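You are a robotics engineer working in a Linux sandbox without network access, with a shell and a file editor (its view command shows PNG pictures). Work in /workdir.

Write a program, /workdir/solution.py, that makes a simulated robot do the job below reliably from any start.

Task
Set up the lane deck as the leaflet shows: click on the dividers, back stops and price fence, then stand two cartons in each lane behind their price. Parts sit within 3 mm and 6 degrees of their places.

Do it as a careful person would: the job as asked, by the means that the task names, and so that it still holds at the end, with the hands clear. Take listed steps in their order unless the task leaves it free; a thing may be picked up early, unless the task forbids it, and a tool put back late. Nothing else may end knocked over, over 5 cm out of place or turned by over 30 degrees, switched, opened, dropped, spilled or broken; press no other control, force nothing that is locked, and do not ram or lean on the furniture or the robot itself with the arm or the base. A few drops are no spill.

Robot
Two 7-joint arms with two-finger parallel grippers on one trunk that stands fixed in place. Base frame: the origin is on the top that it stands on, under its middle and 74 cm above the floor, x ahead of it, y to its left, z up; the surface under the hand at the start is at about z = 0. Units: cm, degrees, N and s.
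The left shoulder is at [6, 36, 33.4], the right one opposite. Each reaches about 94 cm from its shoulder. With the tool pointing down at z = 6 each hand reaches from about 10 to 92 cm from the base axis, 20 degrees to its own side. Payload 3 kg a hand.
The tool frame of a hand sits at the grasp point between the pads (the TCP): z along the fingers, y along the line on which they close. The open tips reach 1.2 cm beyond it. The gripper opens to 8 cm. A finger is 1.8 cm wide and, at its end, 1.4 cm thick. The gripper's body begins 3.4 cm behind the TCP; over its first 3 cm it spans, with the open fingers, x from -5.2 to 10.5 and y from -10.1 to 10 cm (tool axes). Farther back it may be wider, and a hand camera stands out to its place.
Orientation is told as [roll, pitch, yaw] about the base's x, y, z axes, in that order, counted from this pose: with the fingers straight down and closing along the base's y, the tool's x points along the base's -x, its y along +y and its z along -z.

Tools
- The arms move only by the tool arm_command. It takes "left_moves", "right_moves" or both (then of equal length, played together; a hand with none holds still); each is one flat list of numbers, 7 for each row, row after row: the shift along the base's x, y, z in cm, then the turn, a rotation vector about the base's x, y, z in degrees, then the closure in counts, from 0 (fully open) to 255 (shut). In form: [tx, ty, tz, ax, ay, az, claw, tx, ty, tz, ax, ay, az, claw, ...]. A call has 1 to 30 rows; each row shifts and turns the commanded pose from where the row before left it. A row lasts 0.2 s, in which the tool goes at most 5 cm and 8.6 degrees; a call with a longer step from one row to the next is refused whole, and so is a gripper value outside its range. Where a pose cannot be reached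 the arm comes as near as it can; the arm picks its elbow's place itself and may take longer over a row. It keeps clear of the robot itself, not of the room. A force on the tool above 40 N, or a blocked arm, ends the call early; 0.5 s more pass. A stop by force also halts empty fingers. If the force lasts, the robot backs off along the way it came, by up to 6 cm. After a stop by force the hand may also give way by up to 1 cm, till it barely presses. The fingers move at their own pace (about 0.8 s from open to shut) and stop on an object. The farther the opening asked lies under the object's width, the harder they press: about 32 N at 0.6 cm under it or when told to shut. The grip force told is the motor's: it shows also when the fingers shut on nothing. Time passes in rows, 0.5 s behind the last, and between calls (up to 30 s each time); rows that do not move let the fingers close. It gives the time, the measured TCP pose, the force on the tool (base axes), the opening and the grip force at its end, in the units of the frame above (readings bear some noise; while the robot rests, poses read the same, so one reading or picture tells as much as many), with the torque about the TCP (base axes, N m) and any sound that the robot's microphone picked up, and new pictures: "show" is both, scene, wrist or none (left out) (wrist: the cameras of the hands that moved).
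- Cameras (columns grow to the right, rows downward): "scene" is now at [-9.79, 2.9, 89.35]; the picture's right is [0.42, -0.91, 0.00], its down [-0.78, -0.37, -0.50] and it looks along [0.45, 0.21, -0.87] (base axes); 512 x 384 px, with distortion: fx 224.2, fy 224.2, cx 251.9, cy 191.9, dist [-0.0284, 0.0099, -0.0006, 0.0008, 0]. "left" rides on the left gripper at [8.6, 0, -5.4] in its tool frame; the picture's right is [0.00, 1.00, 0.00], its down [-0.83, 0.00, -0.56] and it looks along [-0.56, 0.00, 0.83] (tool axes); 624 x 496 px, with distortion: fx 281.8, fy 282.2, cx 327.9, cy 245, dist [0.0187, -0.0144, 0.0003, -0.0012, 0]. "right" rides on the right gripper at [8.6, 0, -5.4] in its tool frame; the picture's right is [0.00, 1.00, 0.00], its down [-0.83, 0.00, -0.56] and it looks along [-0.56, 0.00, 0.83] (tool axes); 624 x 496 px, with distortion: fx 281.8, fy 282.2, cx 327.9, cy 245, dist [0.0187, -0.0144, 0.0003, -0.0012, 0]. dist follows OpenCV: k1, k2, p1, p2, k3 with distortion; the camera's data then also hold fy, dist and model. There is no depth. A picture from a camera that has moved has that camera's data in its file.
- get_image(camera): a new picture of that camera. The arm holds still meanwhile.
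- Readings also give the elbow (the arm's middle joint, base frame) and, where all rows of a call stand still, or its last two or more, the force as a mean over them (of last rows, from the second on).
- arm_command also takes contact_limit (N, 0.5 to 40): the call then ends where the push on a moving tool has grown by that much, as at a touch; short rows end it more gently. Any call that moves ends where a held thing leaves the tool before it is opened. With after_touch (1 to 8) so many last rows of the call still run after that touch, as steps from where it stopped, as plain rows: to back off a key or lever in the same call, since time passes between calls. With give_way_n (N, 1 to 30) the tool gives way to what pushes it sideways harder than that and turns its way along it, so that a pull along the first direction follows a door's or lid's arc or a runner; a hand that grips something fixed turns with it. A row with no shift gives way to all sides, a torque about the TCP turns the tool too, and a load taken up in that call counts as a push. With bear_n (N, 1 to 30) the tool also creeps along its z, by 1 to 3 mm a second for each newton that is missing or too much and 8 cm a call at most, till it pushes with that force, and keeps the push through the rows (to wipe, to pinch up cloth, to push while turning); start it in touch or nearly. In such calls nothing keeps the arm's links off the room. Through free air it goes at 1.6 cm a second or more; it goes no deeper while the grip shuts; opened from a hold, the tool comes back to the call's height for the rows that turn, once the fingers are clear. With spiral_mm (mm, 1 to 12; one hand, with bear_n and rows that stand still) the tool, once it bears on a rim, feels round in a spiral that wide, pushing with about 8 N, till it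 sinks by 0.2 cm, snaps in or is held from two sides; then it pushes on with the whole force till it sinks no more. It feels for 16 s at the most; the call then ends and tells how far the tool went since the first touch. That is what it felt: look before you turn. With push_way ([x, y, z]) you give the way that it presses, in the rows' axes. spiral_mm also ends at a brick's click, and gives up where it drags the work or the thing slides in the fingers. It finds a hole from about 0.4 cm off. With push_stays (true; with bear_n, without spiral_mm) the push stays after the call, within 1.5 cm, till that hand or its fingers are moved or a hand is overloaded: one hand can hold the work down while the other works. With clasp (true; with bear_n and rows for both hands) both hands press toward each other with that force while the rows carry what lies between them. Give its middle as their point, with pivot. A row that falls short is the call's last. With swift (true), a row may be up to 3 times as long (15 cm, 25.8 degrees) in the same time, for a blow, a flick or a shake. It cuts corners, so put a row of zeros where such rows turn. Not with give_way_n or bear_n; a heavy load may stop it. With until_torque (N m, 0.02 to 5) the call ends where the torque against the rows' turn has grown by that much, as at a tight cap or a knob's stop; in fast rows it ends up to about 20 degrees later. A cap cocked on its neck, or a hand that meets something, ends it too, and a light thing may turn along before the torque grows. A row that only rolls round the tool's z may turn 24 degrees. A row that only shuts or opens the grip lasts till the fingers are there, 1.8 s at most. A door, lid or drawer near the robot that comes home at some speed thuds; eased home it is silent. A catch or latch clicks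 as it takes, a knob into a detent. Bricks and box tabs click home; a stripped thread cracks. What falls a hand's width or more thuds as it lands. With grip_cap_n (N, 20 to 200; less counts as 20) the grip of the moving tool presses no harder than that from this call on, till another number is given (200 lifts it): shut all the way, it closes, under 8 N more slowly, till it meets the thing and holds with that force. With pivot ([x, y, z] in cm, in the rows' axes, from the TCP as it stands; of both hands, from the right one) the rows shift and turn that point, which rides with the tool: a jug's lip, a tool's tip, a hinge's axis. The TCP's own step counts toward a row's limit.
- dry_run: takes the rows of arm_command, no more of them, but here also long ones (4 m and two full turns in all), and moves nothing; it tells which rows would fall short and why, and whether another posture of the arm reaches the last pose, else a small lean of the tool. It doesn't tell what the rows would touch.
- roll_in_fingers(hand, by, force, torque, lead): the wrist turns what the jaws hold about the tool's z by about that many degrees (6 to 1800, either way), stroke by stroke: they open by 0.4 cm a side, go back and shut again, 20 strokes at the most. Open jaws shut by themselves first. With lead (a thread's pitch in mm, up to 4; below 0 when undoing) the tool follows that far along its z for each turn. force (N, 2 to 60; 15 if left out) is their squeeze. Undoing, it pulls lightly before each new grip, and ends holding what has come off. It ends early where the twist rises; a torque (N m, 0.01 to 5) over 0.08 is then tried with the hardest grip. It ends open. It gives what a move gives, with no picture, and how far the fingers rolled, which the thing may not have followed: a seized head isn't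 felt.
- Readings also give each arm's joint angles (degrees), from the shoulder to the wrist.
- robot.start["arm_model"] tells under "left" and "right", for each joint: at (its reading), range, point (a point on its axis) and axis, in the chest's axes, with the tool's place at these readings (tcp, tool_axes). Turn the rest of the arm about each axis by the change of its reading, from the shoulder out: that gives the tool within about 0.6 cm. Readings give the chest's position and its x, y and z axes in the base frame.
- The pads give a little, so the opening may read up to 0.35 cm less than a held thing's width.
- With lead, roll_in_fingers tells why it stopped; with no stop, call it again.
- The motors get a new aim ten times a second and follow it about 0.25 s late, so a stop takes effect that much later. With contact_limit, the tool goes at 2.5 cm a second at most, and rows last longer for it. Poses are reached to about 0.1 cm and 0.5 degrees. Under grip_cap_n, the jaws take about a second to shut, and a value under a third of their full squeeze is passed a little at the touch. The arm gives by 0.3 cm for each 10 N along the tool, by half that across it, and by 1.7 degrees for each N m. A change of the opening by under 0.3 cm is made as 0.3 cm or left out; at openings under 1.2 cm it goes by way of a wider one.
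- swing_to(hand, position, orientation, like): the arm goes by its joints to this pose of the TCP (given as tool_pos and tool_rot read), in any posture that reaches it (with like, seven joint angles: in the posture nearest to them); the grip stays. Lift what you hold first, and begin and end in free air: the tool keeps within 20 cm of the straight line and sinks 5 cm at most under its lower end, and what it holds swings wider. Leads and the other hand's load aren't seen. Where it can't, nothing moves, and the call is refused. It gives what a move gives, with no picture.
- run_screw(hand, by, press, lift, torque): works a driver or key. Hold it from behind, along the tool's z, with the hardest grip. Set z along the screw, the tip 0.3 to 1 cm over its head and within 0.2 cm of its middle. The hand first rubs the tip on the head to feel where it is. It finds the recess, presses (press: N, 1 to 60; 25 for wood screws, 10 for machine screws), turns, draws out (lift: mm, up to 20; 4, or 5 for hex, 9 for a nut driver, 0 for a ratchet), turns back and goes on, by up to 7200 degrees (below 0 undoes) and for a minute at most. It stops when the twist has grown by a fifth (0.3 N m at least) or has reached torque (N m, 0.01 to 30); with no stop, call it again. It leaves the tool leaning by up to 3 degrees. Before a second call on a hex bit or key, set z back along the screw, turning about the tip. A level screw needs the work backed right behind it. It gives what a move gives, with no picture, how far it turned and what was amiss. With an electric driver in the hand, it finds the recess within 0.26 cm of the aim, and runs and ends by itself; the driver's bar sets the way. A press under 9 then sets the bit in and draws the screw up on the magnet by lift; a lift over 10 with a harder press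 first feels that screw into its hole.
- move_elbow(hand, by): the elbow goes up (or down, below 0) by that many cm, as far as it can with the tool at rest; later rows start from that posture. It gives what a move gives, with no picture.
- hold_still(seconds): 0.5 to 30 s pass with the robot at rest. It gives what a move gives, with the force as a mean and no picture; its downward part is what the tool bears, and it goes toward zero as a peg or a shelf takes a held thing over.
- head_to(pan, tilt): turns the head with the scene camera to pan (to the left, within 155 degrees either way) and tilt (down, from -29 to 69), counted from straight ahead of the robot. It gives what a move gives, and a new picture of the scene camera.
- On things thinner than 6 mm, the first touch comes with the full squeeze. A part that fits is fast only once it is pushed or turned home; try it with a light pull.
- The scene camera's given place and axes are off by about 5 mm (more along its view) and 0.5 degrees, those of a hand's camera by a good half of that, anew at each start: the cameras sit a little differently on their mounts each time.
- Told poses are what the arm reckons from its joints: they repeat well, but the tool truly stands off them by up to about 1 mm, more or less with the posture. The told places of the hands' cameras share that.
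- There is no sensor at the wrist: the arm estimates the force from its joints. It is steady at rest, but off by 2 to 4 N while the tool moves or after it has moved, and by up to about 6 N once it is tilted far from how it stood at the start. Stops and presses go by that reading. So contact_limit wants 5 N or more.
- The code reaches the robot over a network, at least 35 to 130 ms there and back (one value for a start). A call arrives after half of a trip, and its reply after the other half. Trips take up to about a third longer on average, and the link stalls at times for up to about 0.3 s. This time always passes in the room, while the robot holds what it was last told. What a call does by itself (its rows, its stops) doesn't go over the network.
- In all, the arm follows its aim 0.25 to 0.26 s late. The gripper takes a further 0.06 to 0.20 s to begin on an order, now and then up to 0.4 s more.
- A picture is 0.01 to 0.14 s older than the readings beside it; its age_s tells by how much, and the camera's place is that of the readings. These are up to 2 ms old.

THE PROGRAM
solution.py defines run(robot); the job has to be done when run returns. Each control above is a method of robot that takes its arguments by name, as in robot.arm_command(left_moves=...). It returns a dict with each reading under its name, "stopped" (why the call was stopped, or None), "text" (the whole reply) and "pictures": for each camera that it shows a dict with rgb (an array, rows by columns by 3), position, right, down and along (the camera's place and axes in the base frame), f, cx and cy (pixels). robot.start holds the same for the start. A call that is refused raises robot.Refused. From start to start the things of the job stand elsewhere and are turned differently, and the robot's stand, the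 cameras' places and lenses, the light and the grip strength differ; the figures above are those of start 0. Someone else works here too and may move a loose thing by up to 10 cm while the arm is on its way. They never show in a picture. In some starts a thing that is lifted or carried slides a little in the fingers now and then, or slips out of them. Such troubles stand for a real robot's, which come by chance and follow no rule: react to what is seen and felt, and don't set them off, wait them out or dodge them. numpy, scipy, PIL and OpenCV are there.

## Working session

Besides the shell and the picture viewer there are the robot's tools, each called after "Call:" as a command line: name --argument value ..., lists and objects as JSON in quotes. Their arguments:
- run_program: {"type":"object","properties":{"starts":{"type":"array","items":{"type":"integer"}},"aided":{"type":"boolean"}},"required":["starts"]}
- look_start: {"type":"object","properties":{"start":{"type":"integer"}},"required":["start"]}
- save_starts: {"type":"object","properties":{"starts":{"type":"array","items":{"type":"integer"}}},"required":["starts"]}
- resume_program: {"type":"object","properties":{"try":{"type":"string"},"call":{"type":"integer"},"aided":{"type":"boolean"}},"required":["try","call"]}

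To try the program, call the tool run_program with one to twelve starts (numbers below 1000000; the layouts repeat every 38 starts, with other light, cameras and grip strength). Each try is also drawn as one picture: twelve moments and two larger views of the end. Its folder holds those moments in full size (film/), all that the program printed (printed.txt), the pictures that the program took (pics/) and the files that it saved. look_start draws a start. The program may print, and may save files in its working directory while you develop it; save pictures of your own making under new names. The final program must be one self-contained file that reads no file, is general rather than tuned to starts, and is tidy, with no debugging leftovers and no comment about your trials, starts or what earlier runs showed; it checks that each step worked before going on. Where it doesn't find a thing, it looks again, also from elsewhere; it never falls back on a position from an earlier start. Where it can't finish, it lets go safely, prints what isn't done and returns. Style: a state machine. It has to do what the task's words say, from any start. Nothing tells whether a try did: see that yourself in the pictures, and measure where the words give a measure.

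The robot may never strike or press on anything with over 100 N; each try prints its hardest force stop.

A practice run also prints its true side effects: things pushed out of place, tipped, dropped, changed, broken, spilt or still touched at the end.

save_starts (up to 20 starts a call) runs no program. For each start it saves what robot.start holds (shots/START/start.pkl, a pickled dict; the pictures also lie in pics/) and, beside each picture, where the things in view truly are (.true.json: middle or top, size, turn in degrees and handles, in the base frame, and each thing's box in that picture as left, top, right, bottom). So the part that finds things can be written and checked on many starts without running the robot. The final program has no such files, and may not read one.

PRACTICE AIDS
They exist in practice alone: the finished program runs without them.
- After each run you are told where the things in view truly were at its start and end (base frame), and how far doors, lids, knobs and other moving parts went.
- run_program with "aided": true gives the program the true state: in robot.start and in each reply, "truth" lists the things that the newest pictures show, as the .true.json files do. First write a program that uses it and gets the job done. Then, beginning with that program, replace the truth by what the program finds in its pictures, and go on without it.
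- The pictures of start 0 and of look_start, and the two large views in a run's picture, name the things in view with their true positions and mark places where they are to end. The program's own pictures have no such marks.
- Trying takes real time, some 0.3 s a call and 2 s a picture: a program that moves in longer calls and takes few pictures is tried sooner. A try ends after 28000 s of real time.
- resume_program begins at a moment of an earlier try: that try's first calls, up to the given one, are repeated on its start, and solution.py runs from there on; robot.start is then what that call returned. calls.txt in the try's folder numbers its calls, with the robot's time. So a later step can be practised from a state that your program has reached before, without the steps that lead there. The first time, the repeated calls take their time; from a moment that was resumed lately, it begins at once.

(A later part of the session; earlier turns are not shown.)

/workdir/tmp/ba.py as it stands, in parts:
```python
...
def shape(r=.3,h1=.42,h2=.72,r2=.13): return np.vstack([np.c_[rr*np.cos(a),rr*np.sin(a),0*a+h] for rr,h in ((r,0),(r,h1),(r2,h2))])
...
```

View /workdir/tmp/m.png

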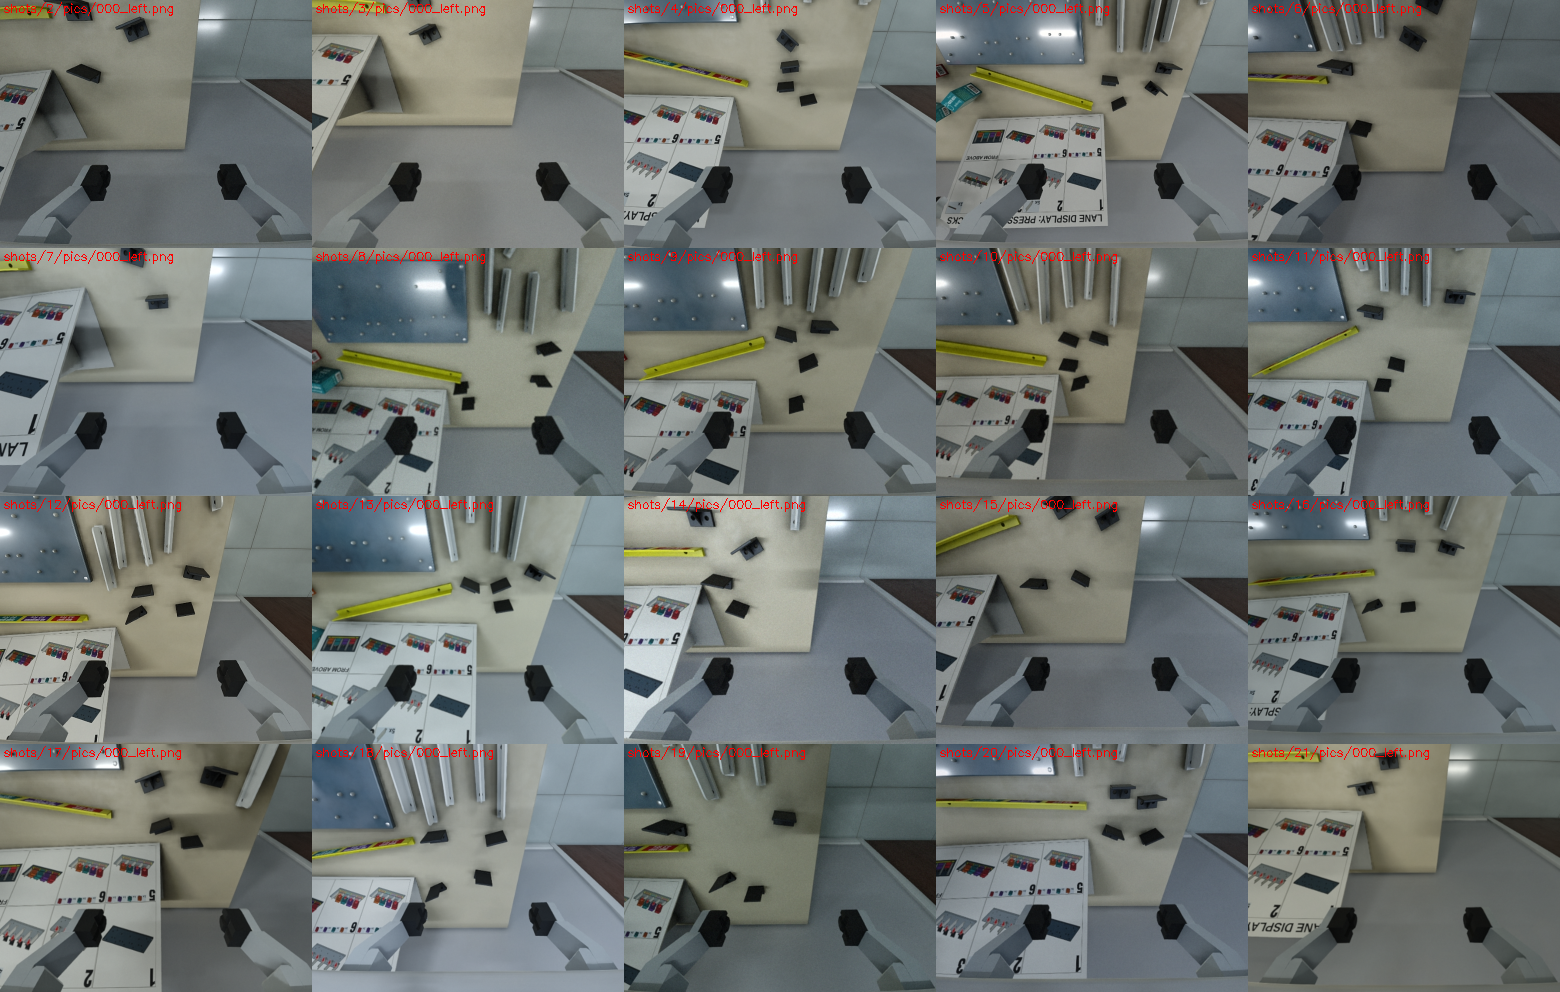

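```bash
mkdir -p /workdir/src; cd /workdir; cat > src/a_geometry.py <<'EOF'
"""Sets up the lane deck: dividers, back stops and price fence, then the rear and the front cartons.

Lengths are in cm, angles in degrees and poses are 4 x 4 matrices. The deck's frame has its origin on
the table under the middle of the studs, x from the fence to the back stops and y to the left.
"""
import itertools
import math

import cv2
import numpy as np
from scipy.optimize import least_squares
from scipy.spatial import ConvexHull
from scipy.spatial.transform import Rotation


# ---------------------------------------------------------------------------------------- geometry

def pose(position=(0, 0, 0), rotation=np.eye(3)):
    result = np.eye(4)
    result[:3, :3], result[:3, 3] = rotation, position
    return result


def shift(x=0.0, y=0.0, z=0.0):
    return pose((x, y, z))


def spin(x=0.0, y=0.0, z=0.0):
    """The turn by a rotation vector."""
    return pose(rotation=Rotation.from_rotvec((x, y, z), degrees=True).as_matrix())


def nudge(step):
    """The pose given by a shift and a rotation vector."""
    return shift(*step[:3]) @ spin(*step[3:])


def step_between(first, second):
    """The shift and the rotation vector from one pose to another, in their parent's axes."""
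    turn = Rotation.from_matrix(second[:3, :3] @ first[:3, :3].T).as_rotvec(degrees=True)
    return np.r_[second[:3, 3] - first[:3, 3], turn]


def apart(first, second):
    """The distance and the angle between two poses."""
    step = step_between(first, second)
    return np.linalg.norm(step[:3]), np.linalg.norm(step[3:])


def inverse(frame):
    return np.linalg.inv(frame)


def moved(frame, points):
    return np.asarray(points, float) @ frame[:3, :3].T + frame[:3, 3]


def unit(vectors):
    return vectors / np.maximum(np.linalg.norm(vectors, axis=-1, keepdims=True), 1e-9)


def wrap(angle, middle=0.0):
    return (angle - middle + 180) % 360 - 180 + middle


def box(x0, x1, y0, y1, z0, z1):
    """A box, as the matrix that maps the cube from -1 to 1 onto it."""
    low, high = np.array([x0, y0, z0], float), np.array([x1, y1, z1], float)
    return pose((low + high) / 2, np.diag(np.abs(high - low) / 2))


CUBE = np.array(list(itertools.product((-1.0, 1.0), repeat=3)))


def clearance(bodies, obstacles, far=3.0):
    """For each body, a row of boxes, its least gap to the obstacles (boxes), by separating axes."""
    bodies = np.asarray(bodies)
    obstacles = np.broadcast_to(obstacles, (len(bodies),) + np.shape(obstacles)[-3:])
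    reach = [np.abs(boxes[..., :3, :3]).sum(-1) for boxes in (bodies, obstacles)]
    offset = np.abs(bodies[:, :, None, :3, 3] - obstacles[:, None, :, :3, 3])
    body, i, j = np.nonzero((offset - reach[0][:, :, None] - reach[1][:, None]).max(-1) < far)
    first, second = bodies[body, i, :3], obstacles[body, j, :3]
    a, b = (unit(boxes[..., :3].transpose(0, 2, 1)) for boxes in (first, second))
    axes = np.concatenate([a, b, unit(np.cross(a[:, :, None], b[:, None]).reshape(-1, 9, 3))], axis=1)
    gaps = np.abs(axes @ (first - second)[..., 3:])[..., 0]
    gaps -= np.abs(axes @ first[..., :3]).sum(-1) + np.abs(axes @ second[..., :3]).sum(-1)
    gaps[np.linalg.norm(axes, axis=-1) < 0.5] = -np.inf
    least = np.full(len(bodies), far)
    np.minimum.at(least, body, gaps.max(axis=1))
    return least
EOF
cat > src/d_arm.py <<'EOF'


# ---------------------------------------------------------------------------------------- the arms

TOOL_DOWN = np.diag([-1.0, 1.0, -1.0, 1.0])
CAMERA_ON_TOOL = pose((8.6, 0, -5.4), unit(np.array([[0, 1, 0], [-0.83, 0, -0.56], [-0.56, 0, 0.83]])).T)
FULL_OPENING = 8.0
HAND_BODY = np.array([
    box(-2.1, 2.1, -10.4, 10.4, -10.3, -3.3),       # palm
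    box(-5.4, 3.3, -2.0, 2.0, -10.3, -4.2),         # block beside the palm
    box(7.3, 11.5, -2.4, 2.4, -8.5, -4.4),          # camera
    box(2.0, 8.0, -1.2, 1.2, -10.3, -6.0),          # its stalk
    box(-5.5, 5.5, -5.5, 5.5, -29.0, -10.3)])       # flange and wrist


def finger_boxes(opening):
    half = opening / 2
    return np.array([box(-wide, wide, side * (half + inner), side * (half + outer), *span)
                     for side in (1, -1)
                     for wide, inner, outer, span in ((0.9, 0.0, 1.45, (0.0, 1.25)), (1.0, 0.0, 1.85, (-1.0, 0.0)),
                                                      (1.1, 0.1, 2.6, (-3.4, -1.0)))])


def hand_boxes(opening):
    return np.concatenate([finger_boxes(opening), HAND_BODY])


def tool_pose(position, roll_pitch_yaw):
    return pose(position, Rotation.from_euler('xyz', roll_pitch_yaw, degrees=True).as_matrix()) @ TOOL_DOWN


def yaw_and_lean(tools):
    """Splits tool orientations into a turn about the vertical and a lean (rotation vector) before it."""
    quaternion = Rotation.from_matrix((tools @ TOOL_DOWN)[..., :3, :3]).as_quat()
    yaw = 2 * np.degrees(np.arctan2(quaternion[..., 2], quaternion[..., 3]))
    upright = Rotation.from_rotvec(np.multiply.outer(yaw, (0, 0, 1)), degrees=True)
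    return yaw, (upright.inv() * Rotation.from_quat(quaternion)).as_rotvec(degrees=True)


class Chain:
    """The kinematics of one arm."""

    def __init__(self, model, start):
        chest = pose(start['chest position'], np.array(start['chest axes']).T)
        self.zero, self.limits = np.array(model['at']), np.array(model['range'])
        self.points = moved(chest, model['point'])
        self.axes = unit(np.array(model['axis']) @ chest[:3, :3].T)
        self.tool = chest @ pose(model['tcp'], np.array(model['tool_axes']).T)
        self.shoulder = self.points[0]
        self.sense = np.sign(self.axes[0, 2])

    def forward(self, joints):
        """The tool's pose and the joints' points and axes, for rows of joint angles."""
        angles = np.radians(joints - self.zero)[..., None, None]
        turn, place = np.eye(3), np.zeros((len(joints), 3))
        points, axes = [], []
        for index, (point, axis) in enumerate(zip(self.points, self.axes)):
            cross = np.cross(np.eye(3), axis)
            points.append(place + turn @ point)
            turn = turn @ (np.eye(3) + np.sin(angles[:, index]) * cross + (1 - np.cos(angles[:, index])) * (cross @ cross))
            place = points[-1] - turn @ point
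            axes.append(turn @ axis)
        frames = np.tile(np.eye(4), (len(joints), 1, 1))
        frames[:, :3, :3], frames[:, :3, 3] = turn, place
        return frames @ self.tool, np.stack(points, 1), np.stack(axes, 1)

    def bearing(self, tools):
        """The direction from the shoulder to the wrist."""
        wrist = tools[..., :3, 3] - 20 * tools[..., :3, 2] - self.shoulder
        return np.degrees(np.arctan2(wrist[..., 1], wrist[..., 0]))

    def solve(self, tools, seeds=None):
        """Joint angles with the elbow up for these poses, and the strain of each (inf: out of reach)."""
        tools = np.asarray(tools)
        low, high = self.limits[:, 0] + 4, self.limits[:, 1] - 4
        if seeds is None:
            bearing = self.bearing(tools)
            seeds = np.tile([0.0, 15, 0, 120, 0, 45, 0], (len(tools), 1))
            seeds[:, 0] = self.sense * bearing
            seeds[:, 6] = wrap(self.sense * (bearing - yaw_and_lean(tools)[0]), self.limits[6].mean())
        joints = np.clip(seeds, low, high)
        for iteration in range(36):
            reached, points, axes = self.forward(joints)
            turn = Rotation.from_matrix(tools[:, :3, :3] @ reached[:, :3, :3].transpose(0, 2, 1)).as_rotvec()
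            error = np.c_[tools[:, :3, 3] - reached[:, :3, 3], 20 * turn]
            jacobian = np.concatenate([np.cross(axes, reached[:, None, :3, 3] - points), 20 * axes], 2)
            jacobian = np.radians(jacobian.transpose(0, 2, 1))
            pull = 0.5 * (np.clip(joints, low + 6, high - 6) - joints)
            pull[:, 2] -= 0.08 * joints[:, 2]
            pull *= iteration < 30
            rest = error[..., None] - jacobian @ pull[..., None]
            gram = jacobian @ jacobian.transpose(0, 2, 1) + 3e-4 * np.eye(6)
            step = pull + (jacobian.transpose(0, 2, 1) @ np.linalg.solve(gram, rest))[..., 0]
            joints = np.clip(joints + step / np.maximum(1, np.abs(step).max(1, keepdims=True) / 15), low, high)
        margin = np.minimum(joints - low, high - joints)
        margin[:, 3] = np.minimum(2 * margin[:, 3], joints[:, 3] - 35)
        drop = np.maximum(0, self.shoulder[2] + 12 - points[:, 3, 2])
        strain = (np.maximum(0, 1 - margin / 20) ** 2).sum(1) * 3 + (joints[:, 2] / 45) ** 2 + (drop / 8) ** 2
        return joints, np.where((np.linalg.norm(error, axis=1) < 0.05) & (margin[:, 3] >= 0), strain, np.inf)

    def link_boxes(self, joints):
        """Boxes round the upper arm, the forearm and the wrist."""
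        _, points, axes = self.forward(joints)
        wrist_end = points[:, 6] + axes[:, 6] * ((points[:, 5] - points[:, 6]) * axes[:, 6]).sum(1, keepdims=True)
        links = ((points[:, 1], points[:, 3], axes[:, 3], 8.0), (points[:, 3], points[:, 4], axes[:, 3], 8.5),
                 (points[:, 5], wrist_end, axes[:, 5], 6.0))
        boxes = np.tile(np.eye(4), (len(joints), len(links), 1, 1))
        for index, (first, second, across, radius) in enumerate(links):
            along = unit(second - first)
            columns = ((second - first) / 2 + 5.5 * along, radius * across, radius * np.cross(along, across))
            boxes[:, index, :3] = np.stack(columns + ((first + second) / 2,), axis=2)
        return boxes

    def sweep(self, first, second, first_joints, second_joints):
        """Poses from one to the other, round the shoulder and the way that the wrist can turn."""
        ends = np.array([first, second])
        offset = ends[:, :3, 3] - self.shoulder
        yaw, lean = yaw_and_lean(ends)
        yaw = wrap(yaw, self.bearing(ends) - self.sense * np.array([first_joints[6], second_joints[6]]))
        ends = np.c_[np.hypot(*offset.T[:2]), np.degrees(np.arctan2(offset[:, 1], offset[:, 0])), offset[:, 2], yaw, lean]
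        change = ends[1] - ends[0]
        length = np.linalg.norm([change[0], np.radians(change[1]) * ends[:, 0].max(), change[2]])
        count = math.ceil(max(length / 3.8, np.linalg.norm(change[3:]) / 7.5, 1))
        path = []
        for radius, bearing, height, turn, *tilt in np.linspace(*ends, count + 1)[1:]:
            place = self.shoulder + moved(spin(z=bearing), (radius, 0, height))
            path.append(shift(*place) @ spin(z=turn) @ spin(*tilt) @ TOOL_DOWN)
        return path


def line(first, second, pace=3.8):
    """Poses on the straight way from one to the other, one for each row."""
    step = step_between(first, second)
    length, angle = apart(first, second)
    count = math.ceil(max(length / pace, angle / (2 * pace), 1))
    return [pose(first[:3, 3] + share * step[:3], (spin(*share * step[3:]) @ first)[:3, :3])
            for share in np.arange(1, count + 1) / count]


class Arm:
    """One arm with its gripper and its camera."""

    def __init__(self, robot, name, readings):
        self.robot, self.name, self.readings = robot, name, readings
        self.chain = Chain(robot.start['arm_model'][name], robot.start)
        self.side = np.sign(self.chain.shoulder[1])
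        self.rest = tool_pose(self.chain.shoulder + (6, 38 * self.side, 6), (0, 0, 70 * self.side))
        self.claw = 0
        self.mount = np.eye(4)

    def read(self, what):
        return np.array(self.readings[f'{self.name}_{what}'], float)

    @property
    def tool(self):
        return tool_pose(self.read('tool_pos'), self.read('tool_rot'))

    @property
    def joints(self):
        return self.read('joint angles')

    @property
    def opening(self):
        return float(self.read('gripper_width'))

    def boxes(self):
        return np.concatenate([self.tool @ hand_boxes(self.opening), self.chain.link_boxes(self.joints[None])[0]])

    def rows(self, path):
        return [[*step_between(a, b).tolist(), self.claw] for a, b in zip([self.tool, *path], path)]

    def send(self, rows, **options):
        reply = self.robot.arm_command(**{f'{self.name}_moves': sum(rows, [])}, **options)
        self.readings.update(reply)
        return reply

    def follow(self, path, **options):
        """Goes along the poses; false if the arm was stopped on the way."""
        rows = self.rows(path)
        return not any(self.send(rows[at:at + 30], **options)['stopped'] for at in range(0, len(rows), 30))

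    def can_follow(self, path):
        corners = np.unique(np.linspace(0, len(path) - 1, 30).round().astype(int))
        try:
            reply = self.robot.dry_run(**{f'{self.name}_moves': sum(self.rows([path[at] for at in corners]), [])})
        except self.robot.Refused:
            return False
        return 'every row is in reach' in reply['text']

    def set_opening(self, opening):
        """Sets the opening that the fingers go to with the next rows."""
        self.claw = int(np.clip(round(255 * (1 - opening / FULL_OPENING)), 0, 255))

    def move_fingers(self, opening):
        self.set_opening(opening)
        self.send([[0.0] * 6 + [self.claw]])

    def picture(self):
        picture = self.robot.get_image(camera=self.name)['pictures'][self.name]
        return View(picture, self.mount, self.tool @ hand_boxes(self.opening)[:7])
EOF
cat > tmp/a.py <<'EOF'
exec(open('src/a_geometry.py').read()); exec(open('src/d_arm.py').read())
import pickle,time
np.set_printoptions(suppress=True,linewidth=200,precision=1)
s=pickle.load(open('shots/1/start.pkl','rb'))
for h in ('left','right'):
    c=Chain(s['arm_model'][h],s); sg=np.sign(c.shoulder[1])
    T=[tool_pose(p,r) for p,r in [((40,20*sg,10),(0,0,0)),((25,38*sg,4),(0,0,0)),((25,38*sg,4),(0,20,0)),((25,38*sg,4),(0,30,0)),((25,38*sg,12),(0,30,0)),((22,42*sg,4),(0,35,0)),((22,42*sg,12),(0,45,0)),((46,1,4),(0,0,90)),((46,1,4),(0,0,-90)),((26,1,4),(0,0,90)),((26,1,4),(0,0,-90)),((12,74*sg,40),(0,0,70*sg)),((20,-36*sg,7),(0,0,0)),((40,0,30),(-90*sg,0,0)),((30,36*sg,5),(0,0,0)),((33,36*sg,12),(0,0,0))]]
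    t=time.time(); q,st=c.solve(T); print(time.time()-t)
    for a,b,t in zip(q,st,T): print(t[:3,3],a,round(b,2))
t=time.time(); q,st=c.solve(T*40); print(time.time()-t)
P=c.sweep(T[7],T[8],q[7],q[8]); print([round(float(yaw_and_lean(p)[0])) for p in P])
print(c.link_boxes(q[:1]))
print(clearance([T[0]@hand_boxes(2)],[box(0,100,-100,100,-5,8)]))
EOF
python3 tmp/a.py
```

```text
0.02292919158935547
[40. 20. 10.] [ 25.2   1.7  -0.  160.5   0.   17.8  25.2] 0.01
[25. 38.  4.] [ -5.9 -95.    0.1 170.    0.1  78.3  -5.9] inf
[25. 38.  4.] [ -5.7  -0.6  -0.3 170.   -5.4  22.4  -0.6] inf
[25. 38.  4.] [ -4.8   5.2  -0.2 170.   -4.4  33.7  -0.6] inf
[25. 38. 12.] [ -4.1 -17.3  -0.3 170.   -2.8  54.2  -2.1] inf
[22. 42.  4.] [-15.    5.9  -0.7 170.  -14.6  37.5  -1.3] inf
[22. 42. 12.] [-11.7  -8.1  -0.5 167.4  -9.5  65.3  -4.6] 1.65
[46.  1.  4.] [ 64.1  30.8 -20.1 128.5  25.3  24.4 113.4] 2.74
[46.  1.  4.] [ 41.2  28.5  -0.  129.5  -0.   21.9 -48.8] 0.0
[26.  1.  4.] [  50.    17.2    7.4  153.4  -12.9    9.8 -200.2] 1.77
[26.  1.  4.] [ 60.3  16.9  -0.  153.7  -0.    9.4 -29.7] 0.0
[12. 74. 40.] [-81.  -31.4  -0.  139.3   0.   72.  -11. ] 0.0
[ 20. -36.   7.] [79.  52.  -0.  78.4 -0.  49.5 79. ] 0.0
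[40.  0. 30.] [ 24.4  -4.5   2.9 151.9 113.6  75.9 -60.3] 0.0
[30. 36.  5.] [  0.1  -4.9   0.  170.    0.1   1.   -0. ] inf
[33. 36. 12.] [  0.  -23.4   0.  170.    0.   22.9   0. ] inf
0.01899552345275879
[ 40. -20.  10.] [ 25.2   1.7  -0.  160.5  -0.   17.8  25.2] 0.01
[ 25. -38.   4.] [ -6.1 -95.   -0.  170.   -0.1  78.3  -6. ] inf
[ 25. -38.   4.] [ -5.8  -0.6  -0.3 170.   -5.5  22.4  -0.7] inf
[ 25. -38.   4.] [ -4.8   5.2  -0.2 170.   -4.5  33.7  -0.6] inf
[ 25. -38.  12.] [ -4.1 -17.3  -0.3 170.   -2.8  54.2  -2.1] inf
[ 22. -42.   4.] [-15.    5.9  -0.7 170.  -14.7  37.5  -1.3] inf
[ 22. -42.  12.] [-11.7  -8.1  -0.5 167.4  -9.5  65.3  -4.7] 1.65
[46.  1.  4.] [ 42.8  29.9  -0.  126.8  -0.   23.3 -47.2] 0.0
[46.  1.  4.] [ 67.2  32.6 -21.9 125.6  27.1  26.2 113.9] 2.9
[26.  1.  4.] [ 61.6  18.4  -0.  150.6  -0.   11.  -28.4] 0.0
[26.  1.  4.] [  52.4   18.6    6.8  150.4  -11.1   11.4 -200.2] 1.76
[ 12. -74.  40.] [-81.  -31.3  -0.  139.3  -0.   72.  -11. ] 0.0
[20. 36.  7.] [79.  52.   0.  78.5 -0.  49.5 79. ] 0.0
[40.  0. 30.] [ 24.4  -4.6   2.9 152.  113.6  75.9 -60.3] 0.0
[ 30. -36.   5.] [ -0.   -4.9  -0.  170.   -0.1   0.9   0. ] inf
[ 33. -36.  12.] [ -0.  -23.3  -0.  170.   -0.   22.9  -0. ] inf
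0.14839386940002441
[82, 75, 67, 60, 52, 45, 37, 30, 22, 15, 7, 0, -8, -15, -23, -30, -38, -45, -53, -60, -68, -75, -83, -90]
[[[[  5.6  -3.4  -6.9  10.2]
   [  2.6   7.2  -3.3 -34. ]
   [ 20.9  -0.    2.3  49.1]
   [  0.    0.    0.    1. ]]

  [[ 11.3  -3.6   6.7  23.2]
   [  5.3   7.7   3.1 -27.9]
   [-21.8  -0.    4.2  47.7]
   [  0.    0.    0.    1. ]]

  [[  9.   -2.6   0.   36. ]
   [  4.2   5.4  -0.  -21.9]
   [ -0.    0.    6.   30.7]
   [  0.    0.    0.    1. ]]]]
[0.8]
```

```bash
cd /workdir; cat > src/b_deck.py <<'EOF'


# ---------------------------------------------------------------------------------------- the deck

LANES = (('rose soap', 2.8, 8.5), ('air freshener', 3.2, 7.8), ('flush block', 3.6, 7.0), ('moth ball', 3.0, 7.4))
LANE_WIDTH, LANE_FRONT, LANE_PLAY = 7.7, -6.8, 0.8
LANE_Y = [LANE_WIDTH * (1.5 - lane) for lane in range(len(LANES))]
DIVIDER_Y = [LANE_WIDTH * (2 - line_number) for line_number in range(len(LANES) + 1)]
STOP_X = [LANE_FRONT + 2 * depth + LANE_PLAY + 1.3 for _, depth, _ in LANES]
FENCE_X = -7.6
DECK_TOP, STUD_HEIGHT = 1.4, 0.72
DECK_BOX = box(-9.3, 7.4, -17.8, 17.8, 0, DECK_TOP)
STUDS = np.array([(FENCE_X, y, DECK_TOP) for y in (13, -13)]
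                 + [(x, y, DECK_TOP) for y in DIVIDER_Y for x in (-5, 5)]
                 + [(x, y + side, DECK_TOP) for x, y in zip(STOP_X, LANE_Y) for side in (1.2, -1.2)])
STUD_OUTLINE = np.array([(radius * math.cos(angle), radius * math.sin(angle), height)
                         for radius, height in ((0.3, 0), (0.3, 0.42), (0.13, STUD_HEIGHT))
                         for angle in np.arange(16) * math.pi / 8])
STUD_MIDDLE = np.array([0, 0, 0.3])


# ---------------------------------------------------------------------------------------- pictures

class View:
    """A picture freed of distortion, with the pose of its camera."""

    def __init__(self, picture, mount=np.eye(4), hand=()):
        self.focal = np.array([picture['f'], picture.get('fy', picture['f'])])
        self.centre = np.array([picture['cx'], picture['cy']])
        lens = np.array([[self.focal[0], 0, self.centre[0]], [0, self.focal[1], self.centre[1]], [0, 0, 1]])
        self.size = picture['rgb'].shape[1::-1]
        maps = cv2.initUndistortRectifyMap(lens, np.array(picture.get('dist', [0.0] * 5), float), None, lens,
                                           self.size, cv2.CV_32FC1)
        self.rgb = cv2.remap(np.float32(picture['rgb']), *maps, cv2.INTER_CUBIC, borderMode=cv2.BORDER_REPLICATE)
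        axes = Rotation.from_matrix(np.array([picture['right'], picture['down'], picture['along']]).T)
        self.told = pose(picture['position'], axes.as_matrix())
        self.frame = self.told @ mount
        self.free = np.zeros(self.size[::-1], np.float32)
        self.free[5:-5, 5:-5] = 1
        for part in hand:
            self.fill(self.free, moved(part, CUBE), 0)
        self.free = cv2.erode(self.free, np.ones((5, 5)))

    @property
    def eye(self):
        return self.frame[:3, 3]

    def project(self, points, frame=None):
        frame = self.frame if frame is None else frame
        local = (points - frame[:3, 3]) @ frame[:3, :3]
        return local[..., :2] / np.maximum(local[..., 2:], 0.2) * self.focal + self.centre

    def rays(self, pixels):
        flat = (pixels - self.centre) / self.focal
        return np.concatenate([flat, np.ones_like(flat[..., :1])], -1) @ self.frame[:3, :3].T

    def on_level(self, pixels, height):
        rays = self.rays(pixels)
        return self.eye + rays * (height - self.eye[2]) / np.minimum(rays[..., 2:], -1e-3)

    def fill(self, image, points, value):
        """Paints the outline of a convex body."""
        corners = np.clip(self.project(points), -20000, 20000)
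        cv2.fillConvexPoly(image, cv2.convexHull(np.int32(np.round(corners * 16))), value, shift=4)


def sample(image, pixels):
    """The image at these pixels, interpolated, and zero outside it."""
    flat = np.float32(pixels).reshape(-1, 2)
    padded = np.resize(flat, (len(flat) // 256 + 1, 256, 2)) if len(flat) else np.zeros((1, 1, 2), np.float32)
    values = cv2.remap(image, padded, None, cv2.INTER_LINEAR)
    return values.reshape(-1, *image.shape[2:])[:len(flat)].reshape(pixels.shape[:-1] + image.shape[2:])


def grid(xs, ys, zs):
    return np.stack(np.meshgrid(xs, ys, zs, indexing='ij'), -1)


def blur(image, sigma):
    return cv2.GaussianBlur(image, (0, 0), sigma)


def blueness(view):
    return np.log((view.rgb[..., 2] + 12) / (view.rgb[..., 0] + 12))


def find_deck(view):
    """The deck's rough pose: a blue plate with the table all round it."""
    cell = 0.5
    points = grid(np.arange(-10, 85, cell), np.arange(-70, 95, cell), [DECK_TOP])[:, :, 0]
    pixels = view.project(points)
    blue = sample(blueness(view), pixels) * sample(view.free, pixels)
    patch = grid(*[np.arange(-24, 24.1, cell)] * 2, [0])[:, :, 0]
    best, found = 0.6, None
    for yaw in range(-30, 31, 2):
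        outside = (np.abs(moved(spin(z=-yaw), patch)) - np.diag(DECK_BOX)[:3]).max(-1, where=[True, True, False], initial=-9)
        plate, table = outside < 0, (outside > 0) & (outside < 3)
        match = cv2.matchTemplate(blue, np.float32(plate), cv2.TM_CCOEFF_NORMED, mask=np.float32(plate | table))
        match[~np.isfinite(match) | (match > 1)] = 0
        at = np.unravel_index(match.argmax(), match.shape)
        if match[at] > best:
            middle = points[at[0] + len(patch) // 2, at[1] + len(patch) // 2]
            best, found = match[at], shift(*middle[:2]) @ spin(z=yaw) @ shift(*-DECK_BOX[:2, 3])
    return found


def align_deck(view, deck):
    """The deck's pose near a rough one at which its studs fall on the pale spots, or None."""
    cell = 0.1
    pixels = view.project(moved(deck, grid(np.arange(-16, 16, cell), np.arange(-24, 24, cell), [DECK_TOP + 0.3])[:, :, 0]))
    blue = sample(blueness(view), pixels)
    spots = np.clip(blur(blue, 7) - blur(blue, 2), -0.05, 0.1) * sample(view.free, pixels)
    moves = grid(np.arange(-35, 36), np.arange(-35, 36), [0]).reshape(-1, 3)[:, :2]
    best, found = 0.025, None
    for yaw in np.arange(-4, 4.1, 0.5):
        cells = np.int32(np.round((moved(spin(z=yaw), STUDS)[:, :2] + (16, 24)) / cell))[None] + moves[:, None]
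        match = spots[cells[..., 0], cells[..., 1]].mean(1)
        if match.max() > best:
            best, found = match.max(), deck @ shift(*moves[match.argmax()] * cell) @ spin(z=yaw)
    return found


def find_studs(view, deck, studs, reach):
    """Those of the studs that show within so many cm of where they are expected, and their pixels."""
    pale = view.rgb[..., 0] - view.rgb[..., 2]
    found, pixels = [], []
    for stud in studs:
        middle = moved(deck, stud + STUD_MIDDLE)
        expected, outline = view.project(middle), view.project(moved(deck, stud + STUD_OUTLINE))
        half = int(np.abs(outline - expected).max()) + 4
        search = int(reach * view.focal[0] / np.linalg.norm(middle - view.eye)) + 2
        corner = np.int32(np.round(expected)) - half
        (left, top), (right, bottom) = corner - search, corner + 2 * half + search + 1
        if min(left, top) < 0 or right > view.size[0] or bottom > view.size[1] or not view.free[top:bottom, left:right].all():
            continue
        fine = np.zeros((8 * half + 4,) * 2, np.float32)
        cv2.fillConvexPoly(fine, cv2.convexHull(np.int32(np.round(((outline - corner) * 4 + 1.5) * 16))), 1, shift=4)
        template = blur(cv2.resize(fine, None, fx=0.25, fy=0.25, interpolation=cv2.INTER_AREA), 1)
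        match = cv2.matchTemplate(pale[top:bottom, left:right], template, cv2.TM_CCOEFF_NORMED)
        row, column = np.unravel_index(match.argmax(), match.shape)
        if match.max() > 0.7 and 0 < min(row, column) and max(row, column) < 2 * search:
            peak = [(a - c) / (a - 2 * b + c) / 2 for a, b, c in (match[row, column - 1:column + 2], match[row - 1:row + 2, column])]
            found.append(stud + STUD_MIDDLE)
            pixels.append(expected + (column - search, row - search) + peak)
    return np.reshape(found, (-1, 3)), np.reshape(pixels, (-1, 2))


def calibrate(views, deck):
    """From each hand's views of the studs: the deck's pose, and how each camera sits off its told pose."""
    sightings = []
    for hand, own_views in enumerate(views):
        for view in own_views:
            near = align_deck(view, deck)
            studs, pixels = find_studs(view, near, STUDS, 0.3) if near is not None else ((), ())
            if len(studs) >= 8:
                sightings.append((hand, view, studs, pixels))
    if any(sum(seen[0] == hand for seen in sightings) < 3 for hand in range(len(views))):
        return None

    def unpack(values):
        steps = values[3:].reshape(-1, 6)
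        return deck @ shift(*values[:2]) @ spin(z=values[2]), steps[:len(views)], steps[len(views):]

    def errors(values):
        placed, mounts, slack = unpack(values)
        misses = [view.project(moved(placed, studs), view.told @ nudge(mounts[hand] + own)) - pixels
                  for (hand, view, studs, pixels), own in zip(sightings, slack)]
        return np.concatenate([part.ravel() for part in (*misses, slack * np.repeat([8, 5], 3), mounts * 0.6)])

    fit = least_squares(errors, np.zeros(3 + 6 * (len(views) + len(sightings))), loss='soft_l1', f_scale=0.4)
    placed, mounts, _ = unpack(fit.x)
    return (placed, [nudge(mount) for mount in mounts]) if np.median(np.abs(fit.fun)) < 0.5 else None
EOF
cat > tmp/a.py <<'EOF'
for f in ('a_geometry','b_deck','d_arm'): exec(open('src/%s.py'%f).read())
import pickle,time,glob
np.set_printoptions(suppress=True,linewidth=200,precision=3)
d=pickle.load(open('tmp/decks.pkl','rb'))
for k in range(0,38,3):
    s=pickle.load(open('shots/%d/start.pkl'%k,'rb')); t=time.time()
    D=find_deck(View(s['pictures']['scene']))
    print(k,d[k],None if D is None else (D[:2,3],np.degrees(np.arctan2(D[1,0],D[0,0]))),round(time.time()-t,2))
L=lambda f:pickle.load(open(f,'rb'))
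vs=[[View(L(f)['pic']) for f in sorted(glob.glob('runs/%s_start1/deck_?.pkl'%r))] for r in ('006','005')]
t=time.time(); r=calibrate(vs,shift(34,0)@spin(z=2)); print(time.time()-t); print(r[0]); print([step_between(np.eye(4),m) for m in r[1]])
print(L('tmp/cal1.pkl')[:4])
EOF
python3 tmp/a.py
```

```text
0 (np.float64(32.5), np.float64(20.5), np.float64(0.0)) None 0.28
3 (np.float64(31.5), np.float64(-4.0), np.float64(0.0)) (array([32.45, -4.  ]), np.float64(0.0)) 0.26
6 (np.float64(32.5), np.float64(12.0), np.float64(0.0)) (array([33.45, 12.  ]), np.float64(0.0)) 0.27
9 (np.float64(32.0), np.float64(32.0), np.float64(0.0)) None 0.26
12 (np.float64(32.0), np.float64(22.0), np.float64(0.0)) (array([32.95, 22.  ]), np.float64(0.0)) 0.26
15 (np.float64(32.0), np.float64(0.0), np.float64(0.0)) (array([32.95,  0.  ]), np.float64(0.0)) 0.26
18 (np.float64(26.0), np.float64(15.5), np.float64(0.0)) (array([26.949, 15.533]), np.float64(2.0)) 0.27
21 (np.float64(28.5), np.float64(6.0), np.float64(0.0)) None 0.26
24 (np.float64(28.5), np.float64(-5.0), np.float64(0.0)) (array([29.45, -5.  ]), np.float64(0.0)) 0.26
27 (np.float64(33.0), np.float64(21.0), np.float64(0.0)) (array([33.948, 21.066]), np.float64(4.0)) 0.26
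30 (np.float64(33.5), np.float64(11.5), np.float64(0.0)) (array([34.45, 11.5 ]), np.float64(0.0)) 0.27
33 (np.float64(31.5), np.float64(11.5), np.float64(0.0)) (array([32.448, 11.566]), np.float64(4.0)) 0.26
36 (np.float64(33.0), np.float64(11.5), np.float64(0.0)) (array([33.95, 11.5 ]), np.float64(0.0)) 0.26
1.3325223922729492
[[ 1.     0.001  0.    33.379]
 [-0.001  1.     0.     1.059]
 [ 0.     0.     1.     0.   ]
 [ 0.     0.     0.     1.   ]]
[array([ 0.245,  0.107, -0.11 ,  0.267,  0.301,  0.269]), array([-0.097,  0.133,  0.245, -0.123, -0.068, -0.055])]
(array([-0.091,  0.133,  0.22 , -0.108, -0.059, -0.131]), np.float64(1.4236476870909671), array([33.345,  1.075]), np.float64(0.0003433475137504684))<string>:84: RuntimeWarning: invalid value encountered in log
```

```bash
cd /workdir; python3 - <<'EOF'
import re
s=open('src/b_deck.py').read()
s=s.replace("""self.rgb = cv2.remap(np.float32(picture['rgb']), *maps, cv2.INTER_CUBIC, borderMode=cv2.BORDER_REPLICATE)""","""self.rgb = cv2.remap(np.float32(picture['rgb']), *maps, cv2.INTER_CUBIC, borderMode=cv2.BORDER_REPLICATE).clip(0)""")
s=s.replace("np.arange(-4, 4.1, 0.5)","np.arange(-7, 7.1, 0.5)").replace("np.arange(-16, 16, cell), np.arange(-24, 24, cell)","np.arange(-16, 16, cell), np.arange(-24, 24, cell)")
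open('src/b_deck.py','w').write(s)
EOF
cat > tmp/survey_job.py <<'EOF'

import pickle
TABLE = box(-60, 140, -130, 130, -5, 0)
ROBOT = np.array([box(-7, 7, -7, 7, 0, 100), box(-10, 14.5, 27, 45, 0, 24), box(-10, 14.5, -45, -27, 0, 24)])

class Job:
    def __init__(self, robot):
        self.robot, self.readings = robot, dict(robot.start)
        self.arms = [Arm(robot, name, self.readings) for name in ('left', 'right')]
        self.deck = None
    def obstacles(self, arm):
        other = self.arms[arm is self.arms[0]]
        return np.array([TABLE, *ROBOT, *other.boxes(), self.deck @ box(38, 60, -150, 100, 0, 150), self.deck @ box(-25, 40, -60, 50, 0, 9),
                         self.deck @ box(22, 40, -35, 35, 0, 28), self.deck @ box(-30, 40, -120, -52, 0, 22)])
    def route(self, arm, start, joints, goal, margin=1.5):
        obstacles = self.obstacles(arm)
        for floor in (0, *range(int(min(start[2, 3], goal[2, 3])) + 3, 48, 3)):
            ends = [shift(z=max(0, floor - end[2, 3])) @ end for end in (start, goal)]
            first = arm.chain.solve(ends[:1], joints[None])[0][0]
            last = arm.chain.solve(ends[1:])[0][0]
            path = line(start, ends[0]) + arm.chain.sweep(*ends, first, last) + line(ends[1], goal)
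            if clearance(np.array(path)[:, None] @ hand_boxes(8), obstacles).min() < margin: continue
            angles, strain = arm.chain.solve(path)
            if np.isfinite(strain).all() and clearance(arm.chain.link_boxes(angles)[:, 1:], obstacles).min() > 0:
                return path
    def look(self, arm, target, distance, pitch=20, yaw=0):
        options = np.array(list(itertools.product(pitch + np.arange(-30, 31, 10), (-20, 0, 20), yaw + np.arange(-45, 46, 15))), float)
        tools = np.array([spin(z=z) @ spin(x=x) @ spin(y=y) @ TOOL_DOWN for y, x, z in options])
        cameras = tools @ CAMERA_ON_TOOL
        tools[:, :3, 3] = target - distance * cameras[:, :3, :3] @ unit(np.array([0, -0.16, 1])) - cameras[:, :3, 3]
        cost = arm.chain.solve(tools)[1] + (((options - (pitch, 0, yaw)) / (15, 15, 25)) ** 2).sum(1)
        cost[clearance(tools[:, None] @ hand_boxes(8), self.obstacles(arm)) < 2] = np.inf
        for at in np.argsort(cost)[:6]:
            path = self.route(arm, arm.tool, arm.joints, tools[at]) if np.isfinite(cost[at]) else None
            if path and arm.can_follow(path):
                ok = arm.follow(path)
                print(arm.name, options[at], tools[at][:3, 3], 'err', np.array(apart(arm.tool, tools[at])), arm.joints, arm.chain.solve(tools[at][None])[0][0], ok)
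                return True
            print('  no', options[at], cost[at], path is None)
        print('FAILED look', target)
    def shot(self, arm, name):
        r = self.robot.get_image(camera=arm.name); p = r['pictures'][arm.name]
        self.log.append(dict(name=name, arm=arm.name, pic=p, tool=arm.tool, opening=arm.opening, truth=r.get('truth')))
        return View(p, arm.mount, arm.tool @ hand_boxes(arm.opening)[:7])
    def park(self, arm):
        path = self.route(arm, arm.tool, arm.joints, arm.rest)
        arm.follow(path)

def run(robot):
    np.set_printoptions(suppress=True, linewidth=200, precision=1)
    j = Job(robot); j.log = []
    for arm in j.arms:
        up = shift(z=40 - arm.tool[2, 3]) @ arm.tool
        arm.follow(line(arm.tool, up) + arm.chain.sweep(up, arm.rest, arm.joints, arm.chain.solve([arm.rest])[0][0]))
    r = robot.get_image(camera='scene'); j.deck = find_deck(View(r['pictures']['scene']))
    j.log.append(dict(name='scene', pic=r['pictures']['scene'], truth=r.get('truth')))
    print('deck', j.deck[:2, 3])
    views = [[], []]
    for i, arm in enumerate(j.arms):
        s = arm.side
        for y, dist, pitch, yaw in ((0, 34, 25, 0), (6, 27, 15, -60), (-6, 27, 15, 60), (0, 25, 5, 0)):
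            if j.look(arm, moved(j.deck, (-1, y, 1.4)), dist, pitch, yaw): views[i].append(j.shot(arm, 'cal'))
        for x, y, pitch in ((-5, 20, 30), (-5, 38, 30), (14, 36, 10), (14, 18, 10), (10, 0, 10)):
            if j.look(arm, moved(j.deck, (x, y * s, 0)), 38, pitch, 0): j.shot(arm, 'survey')
        j.park(arm)
    cal = calibrate(views, j.deck)
    pickle.dump((j.log, j.deck, cal), open('log.pkl', 'wb'))
    print('CAL', None if cal is None else (cal[0][:2, 3], [step_between(np.eye(4), m).round(2).tolist() for m in cal[1]]), j.readings['time'])
EOF
cat src/a_geometry.py src/b_deck.py src/d_arm.py tmp/survey_job.py > solution.py; python3 tmp/a.py 2>&1 | head -14
```

```text
0 (np.float64(32.5), np.float64(20.5), np.float64(0.0)) (array([33.45, 20.5 ]), np.float64(0.0)) 0.29
3 (np.float64(31.5), np.float64(-4.0), np.float64(0.0)) (array([32.45, -4.  ]), np.float64(0.0)) 0.28
6 (np.float64(32.5), np.float64(12.0), np.float64(0.0)) (array([33.45, 12.  ]), np.float64(0.0)) 0.26
9 (np.float64(32.0), np.float64(32.0), np.float64(0.0)) (array([32.449, 32.533]), np.float64(2.0)) 0.26
12 (np.float64(32.0), np.float64(22.0), np.float64(0.0)) (array([32.95, 22.  ]), np.float64(0.0)) 0.26
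15 (np.float64(32.0), np.float64(0.0), np.float64(0.0)) (array([32.95,  0.  ]), np.float64(0.0)) 0.26
18 (np.float64(26.0), np.float64(15.5), np.float64(0.0)) (array([26.949, 15.533]), np.float64(2.0)) 0.27
21 (np.float64(28.5), np.float64(6.0), np.float64(0.0)) (array([28.949,  5.967]), np.float64(-2.0)) 0.26
24 (np.float64(28.5), np.float64(-5.0), np.float64(0.0)) (array([29.45, -5.  ]), np.float64(0.0)) 0.26
27 (np.float64(33.0), np.float64(21.0), np.float64(0.0)) (array([33.948, 21.066]), np.float64(4.0)) 0.27
30 (np.float64(33.5), np.float64(11.5), np.float64(0.0)) (array([34.45, 11.5 ]), np.float64(0.0)) 0.27
33 (np.float64(31.5), np.float64(11.5), np.float64(0.0)) (array([32.448, 11.566]), np.float64(4.0)) 0.28
36 (np.float64(33.0), np.float64(11.5), np.float64(0.0)) (array([33.95, 11.5 ]), np.float64(0.0)) 0.27
1.5138156414031982
```

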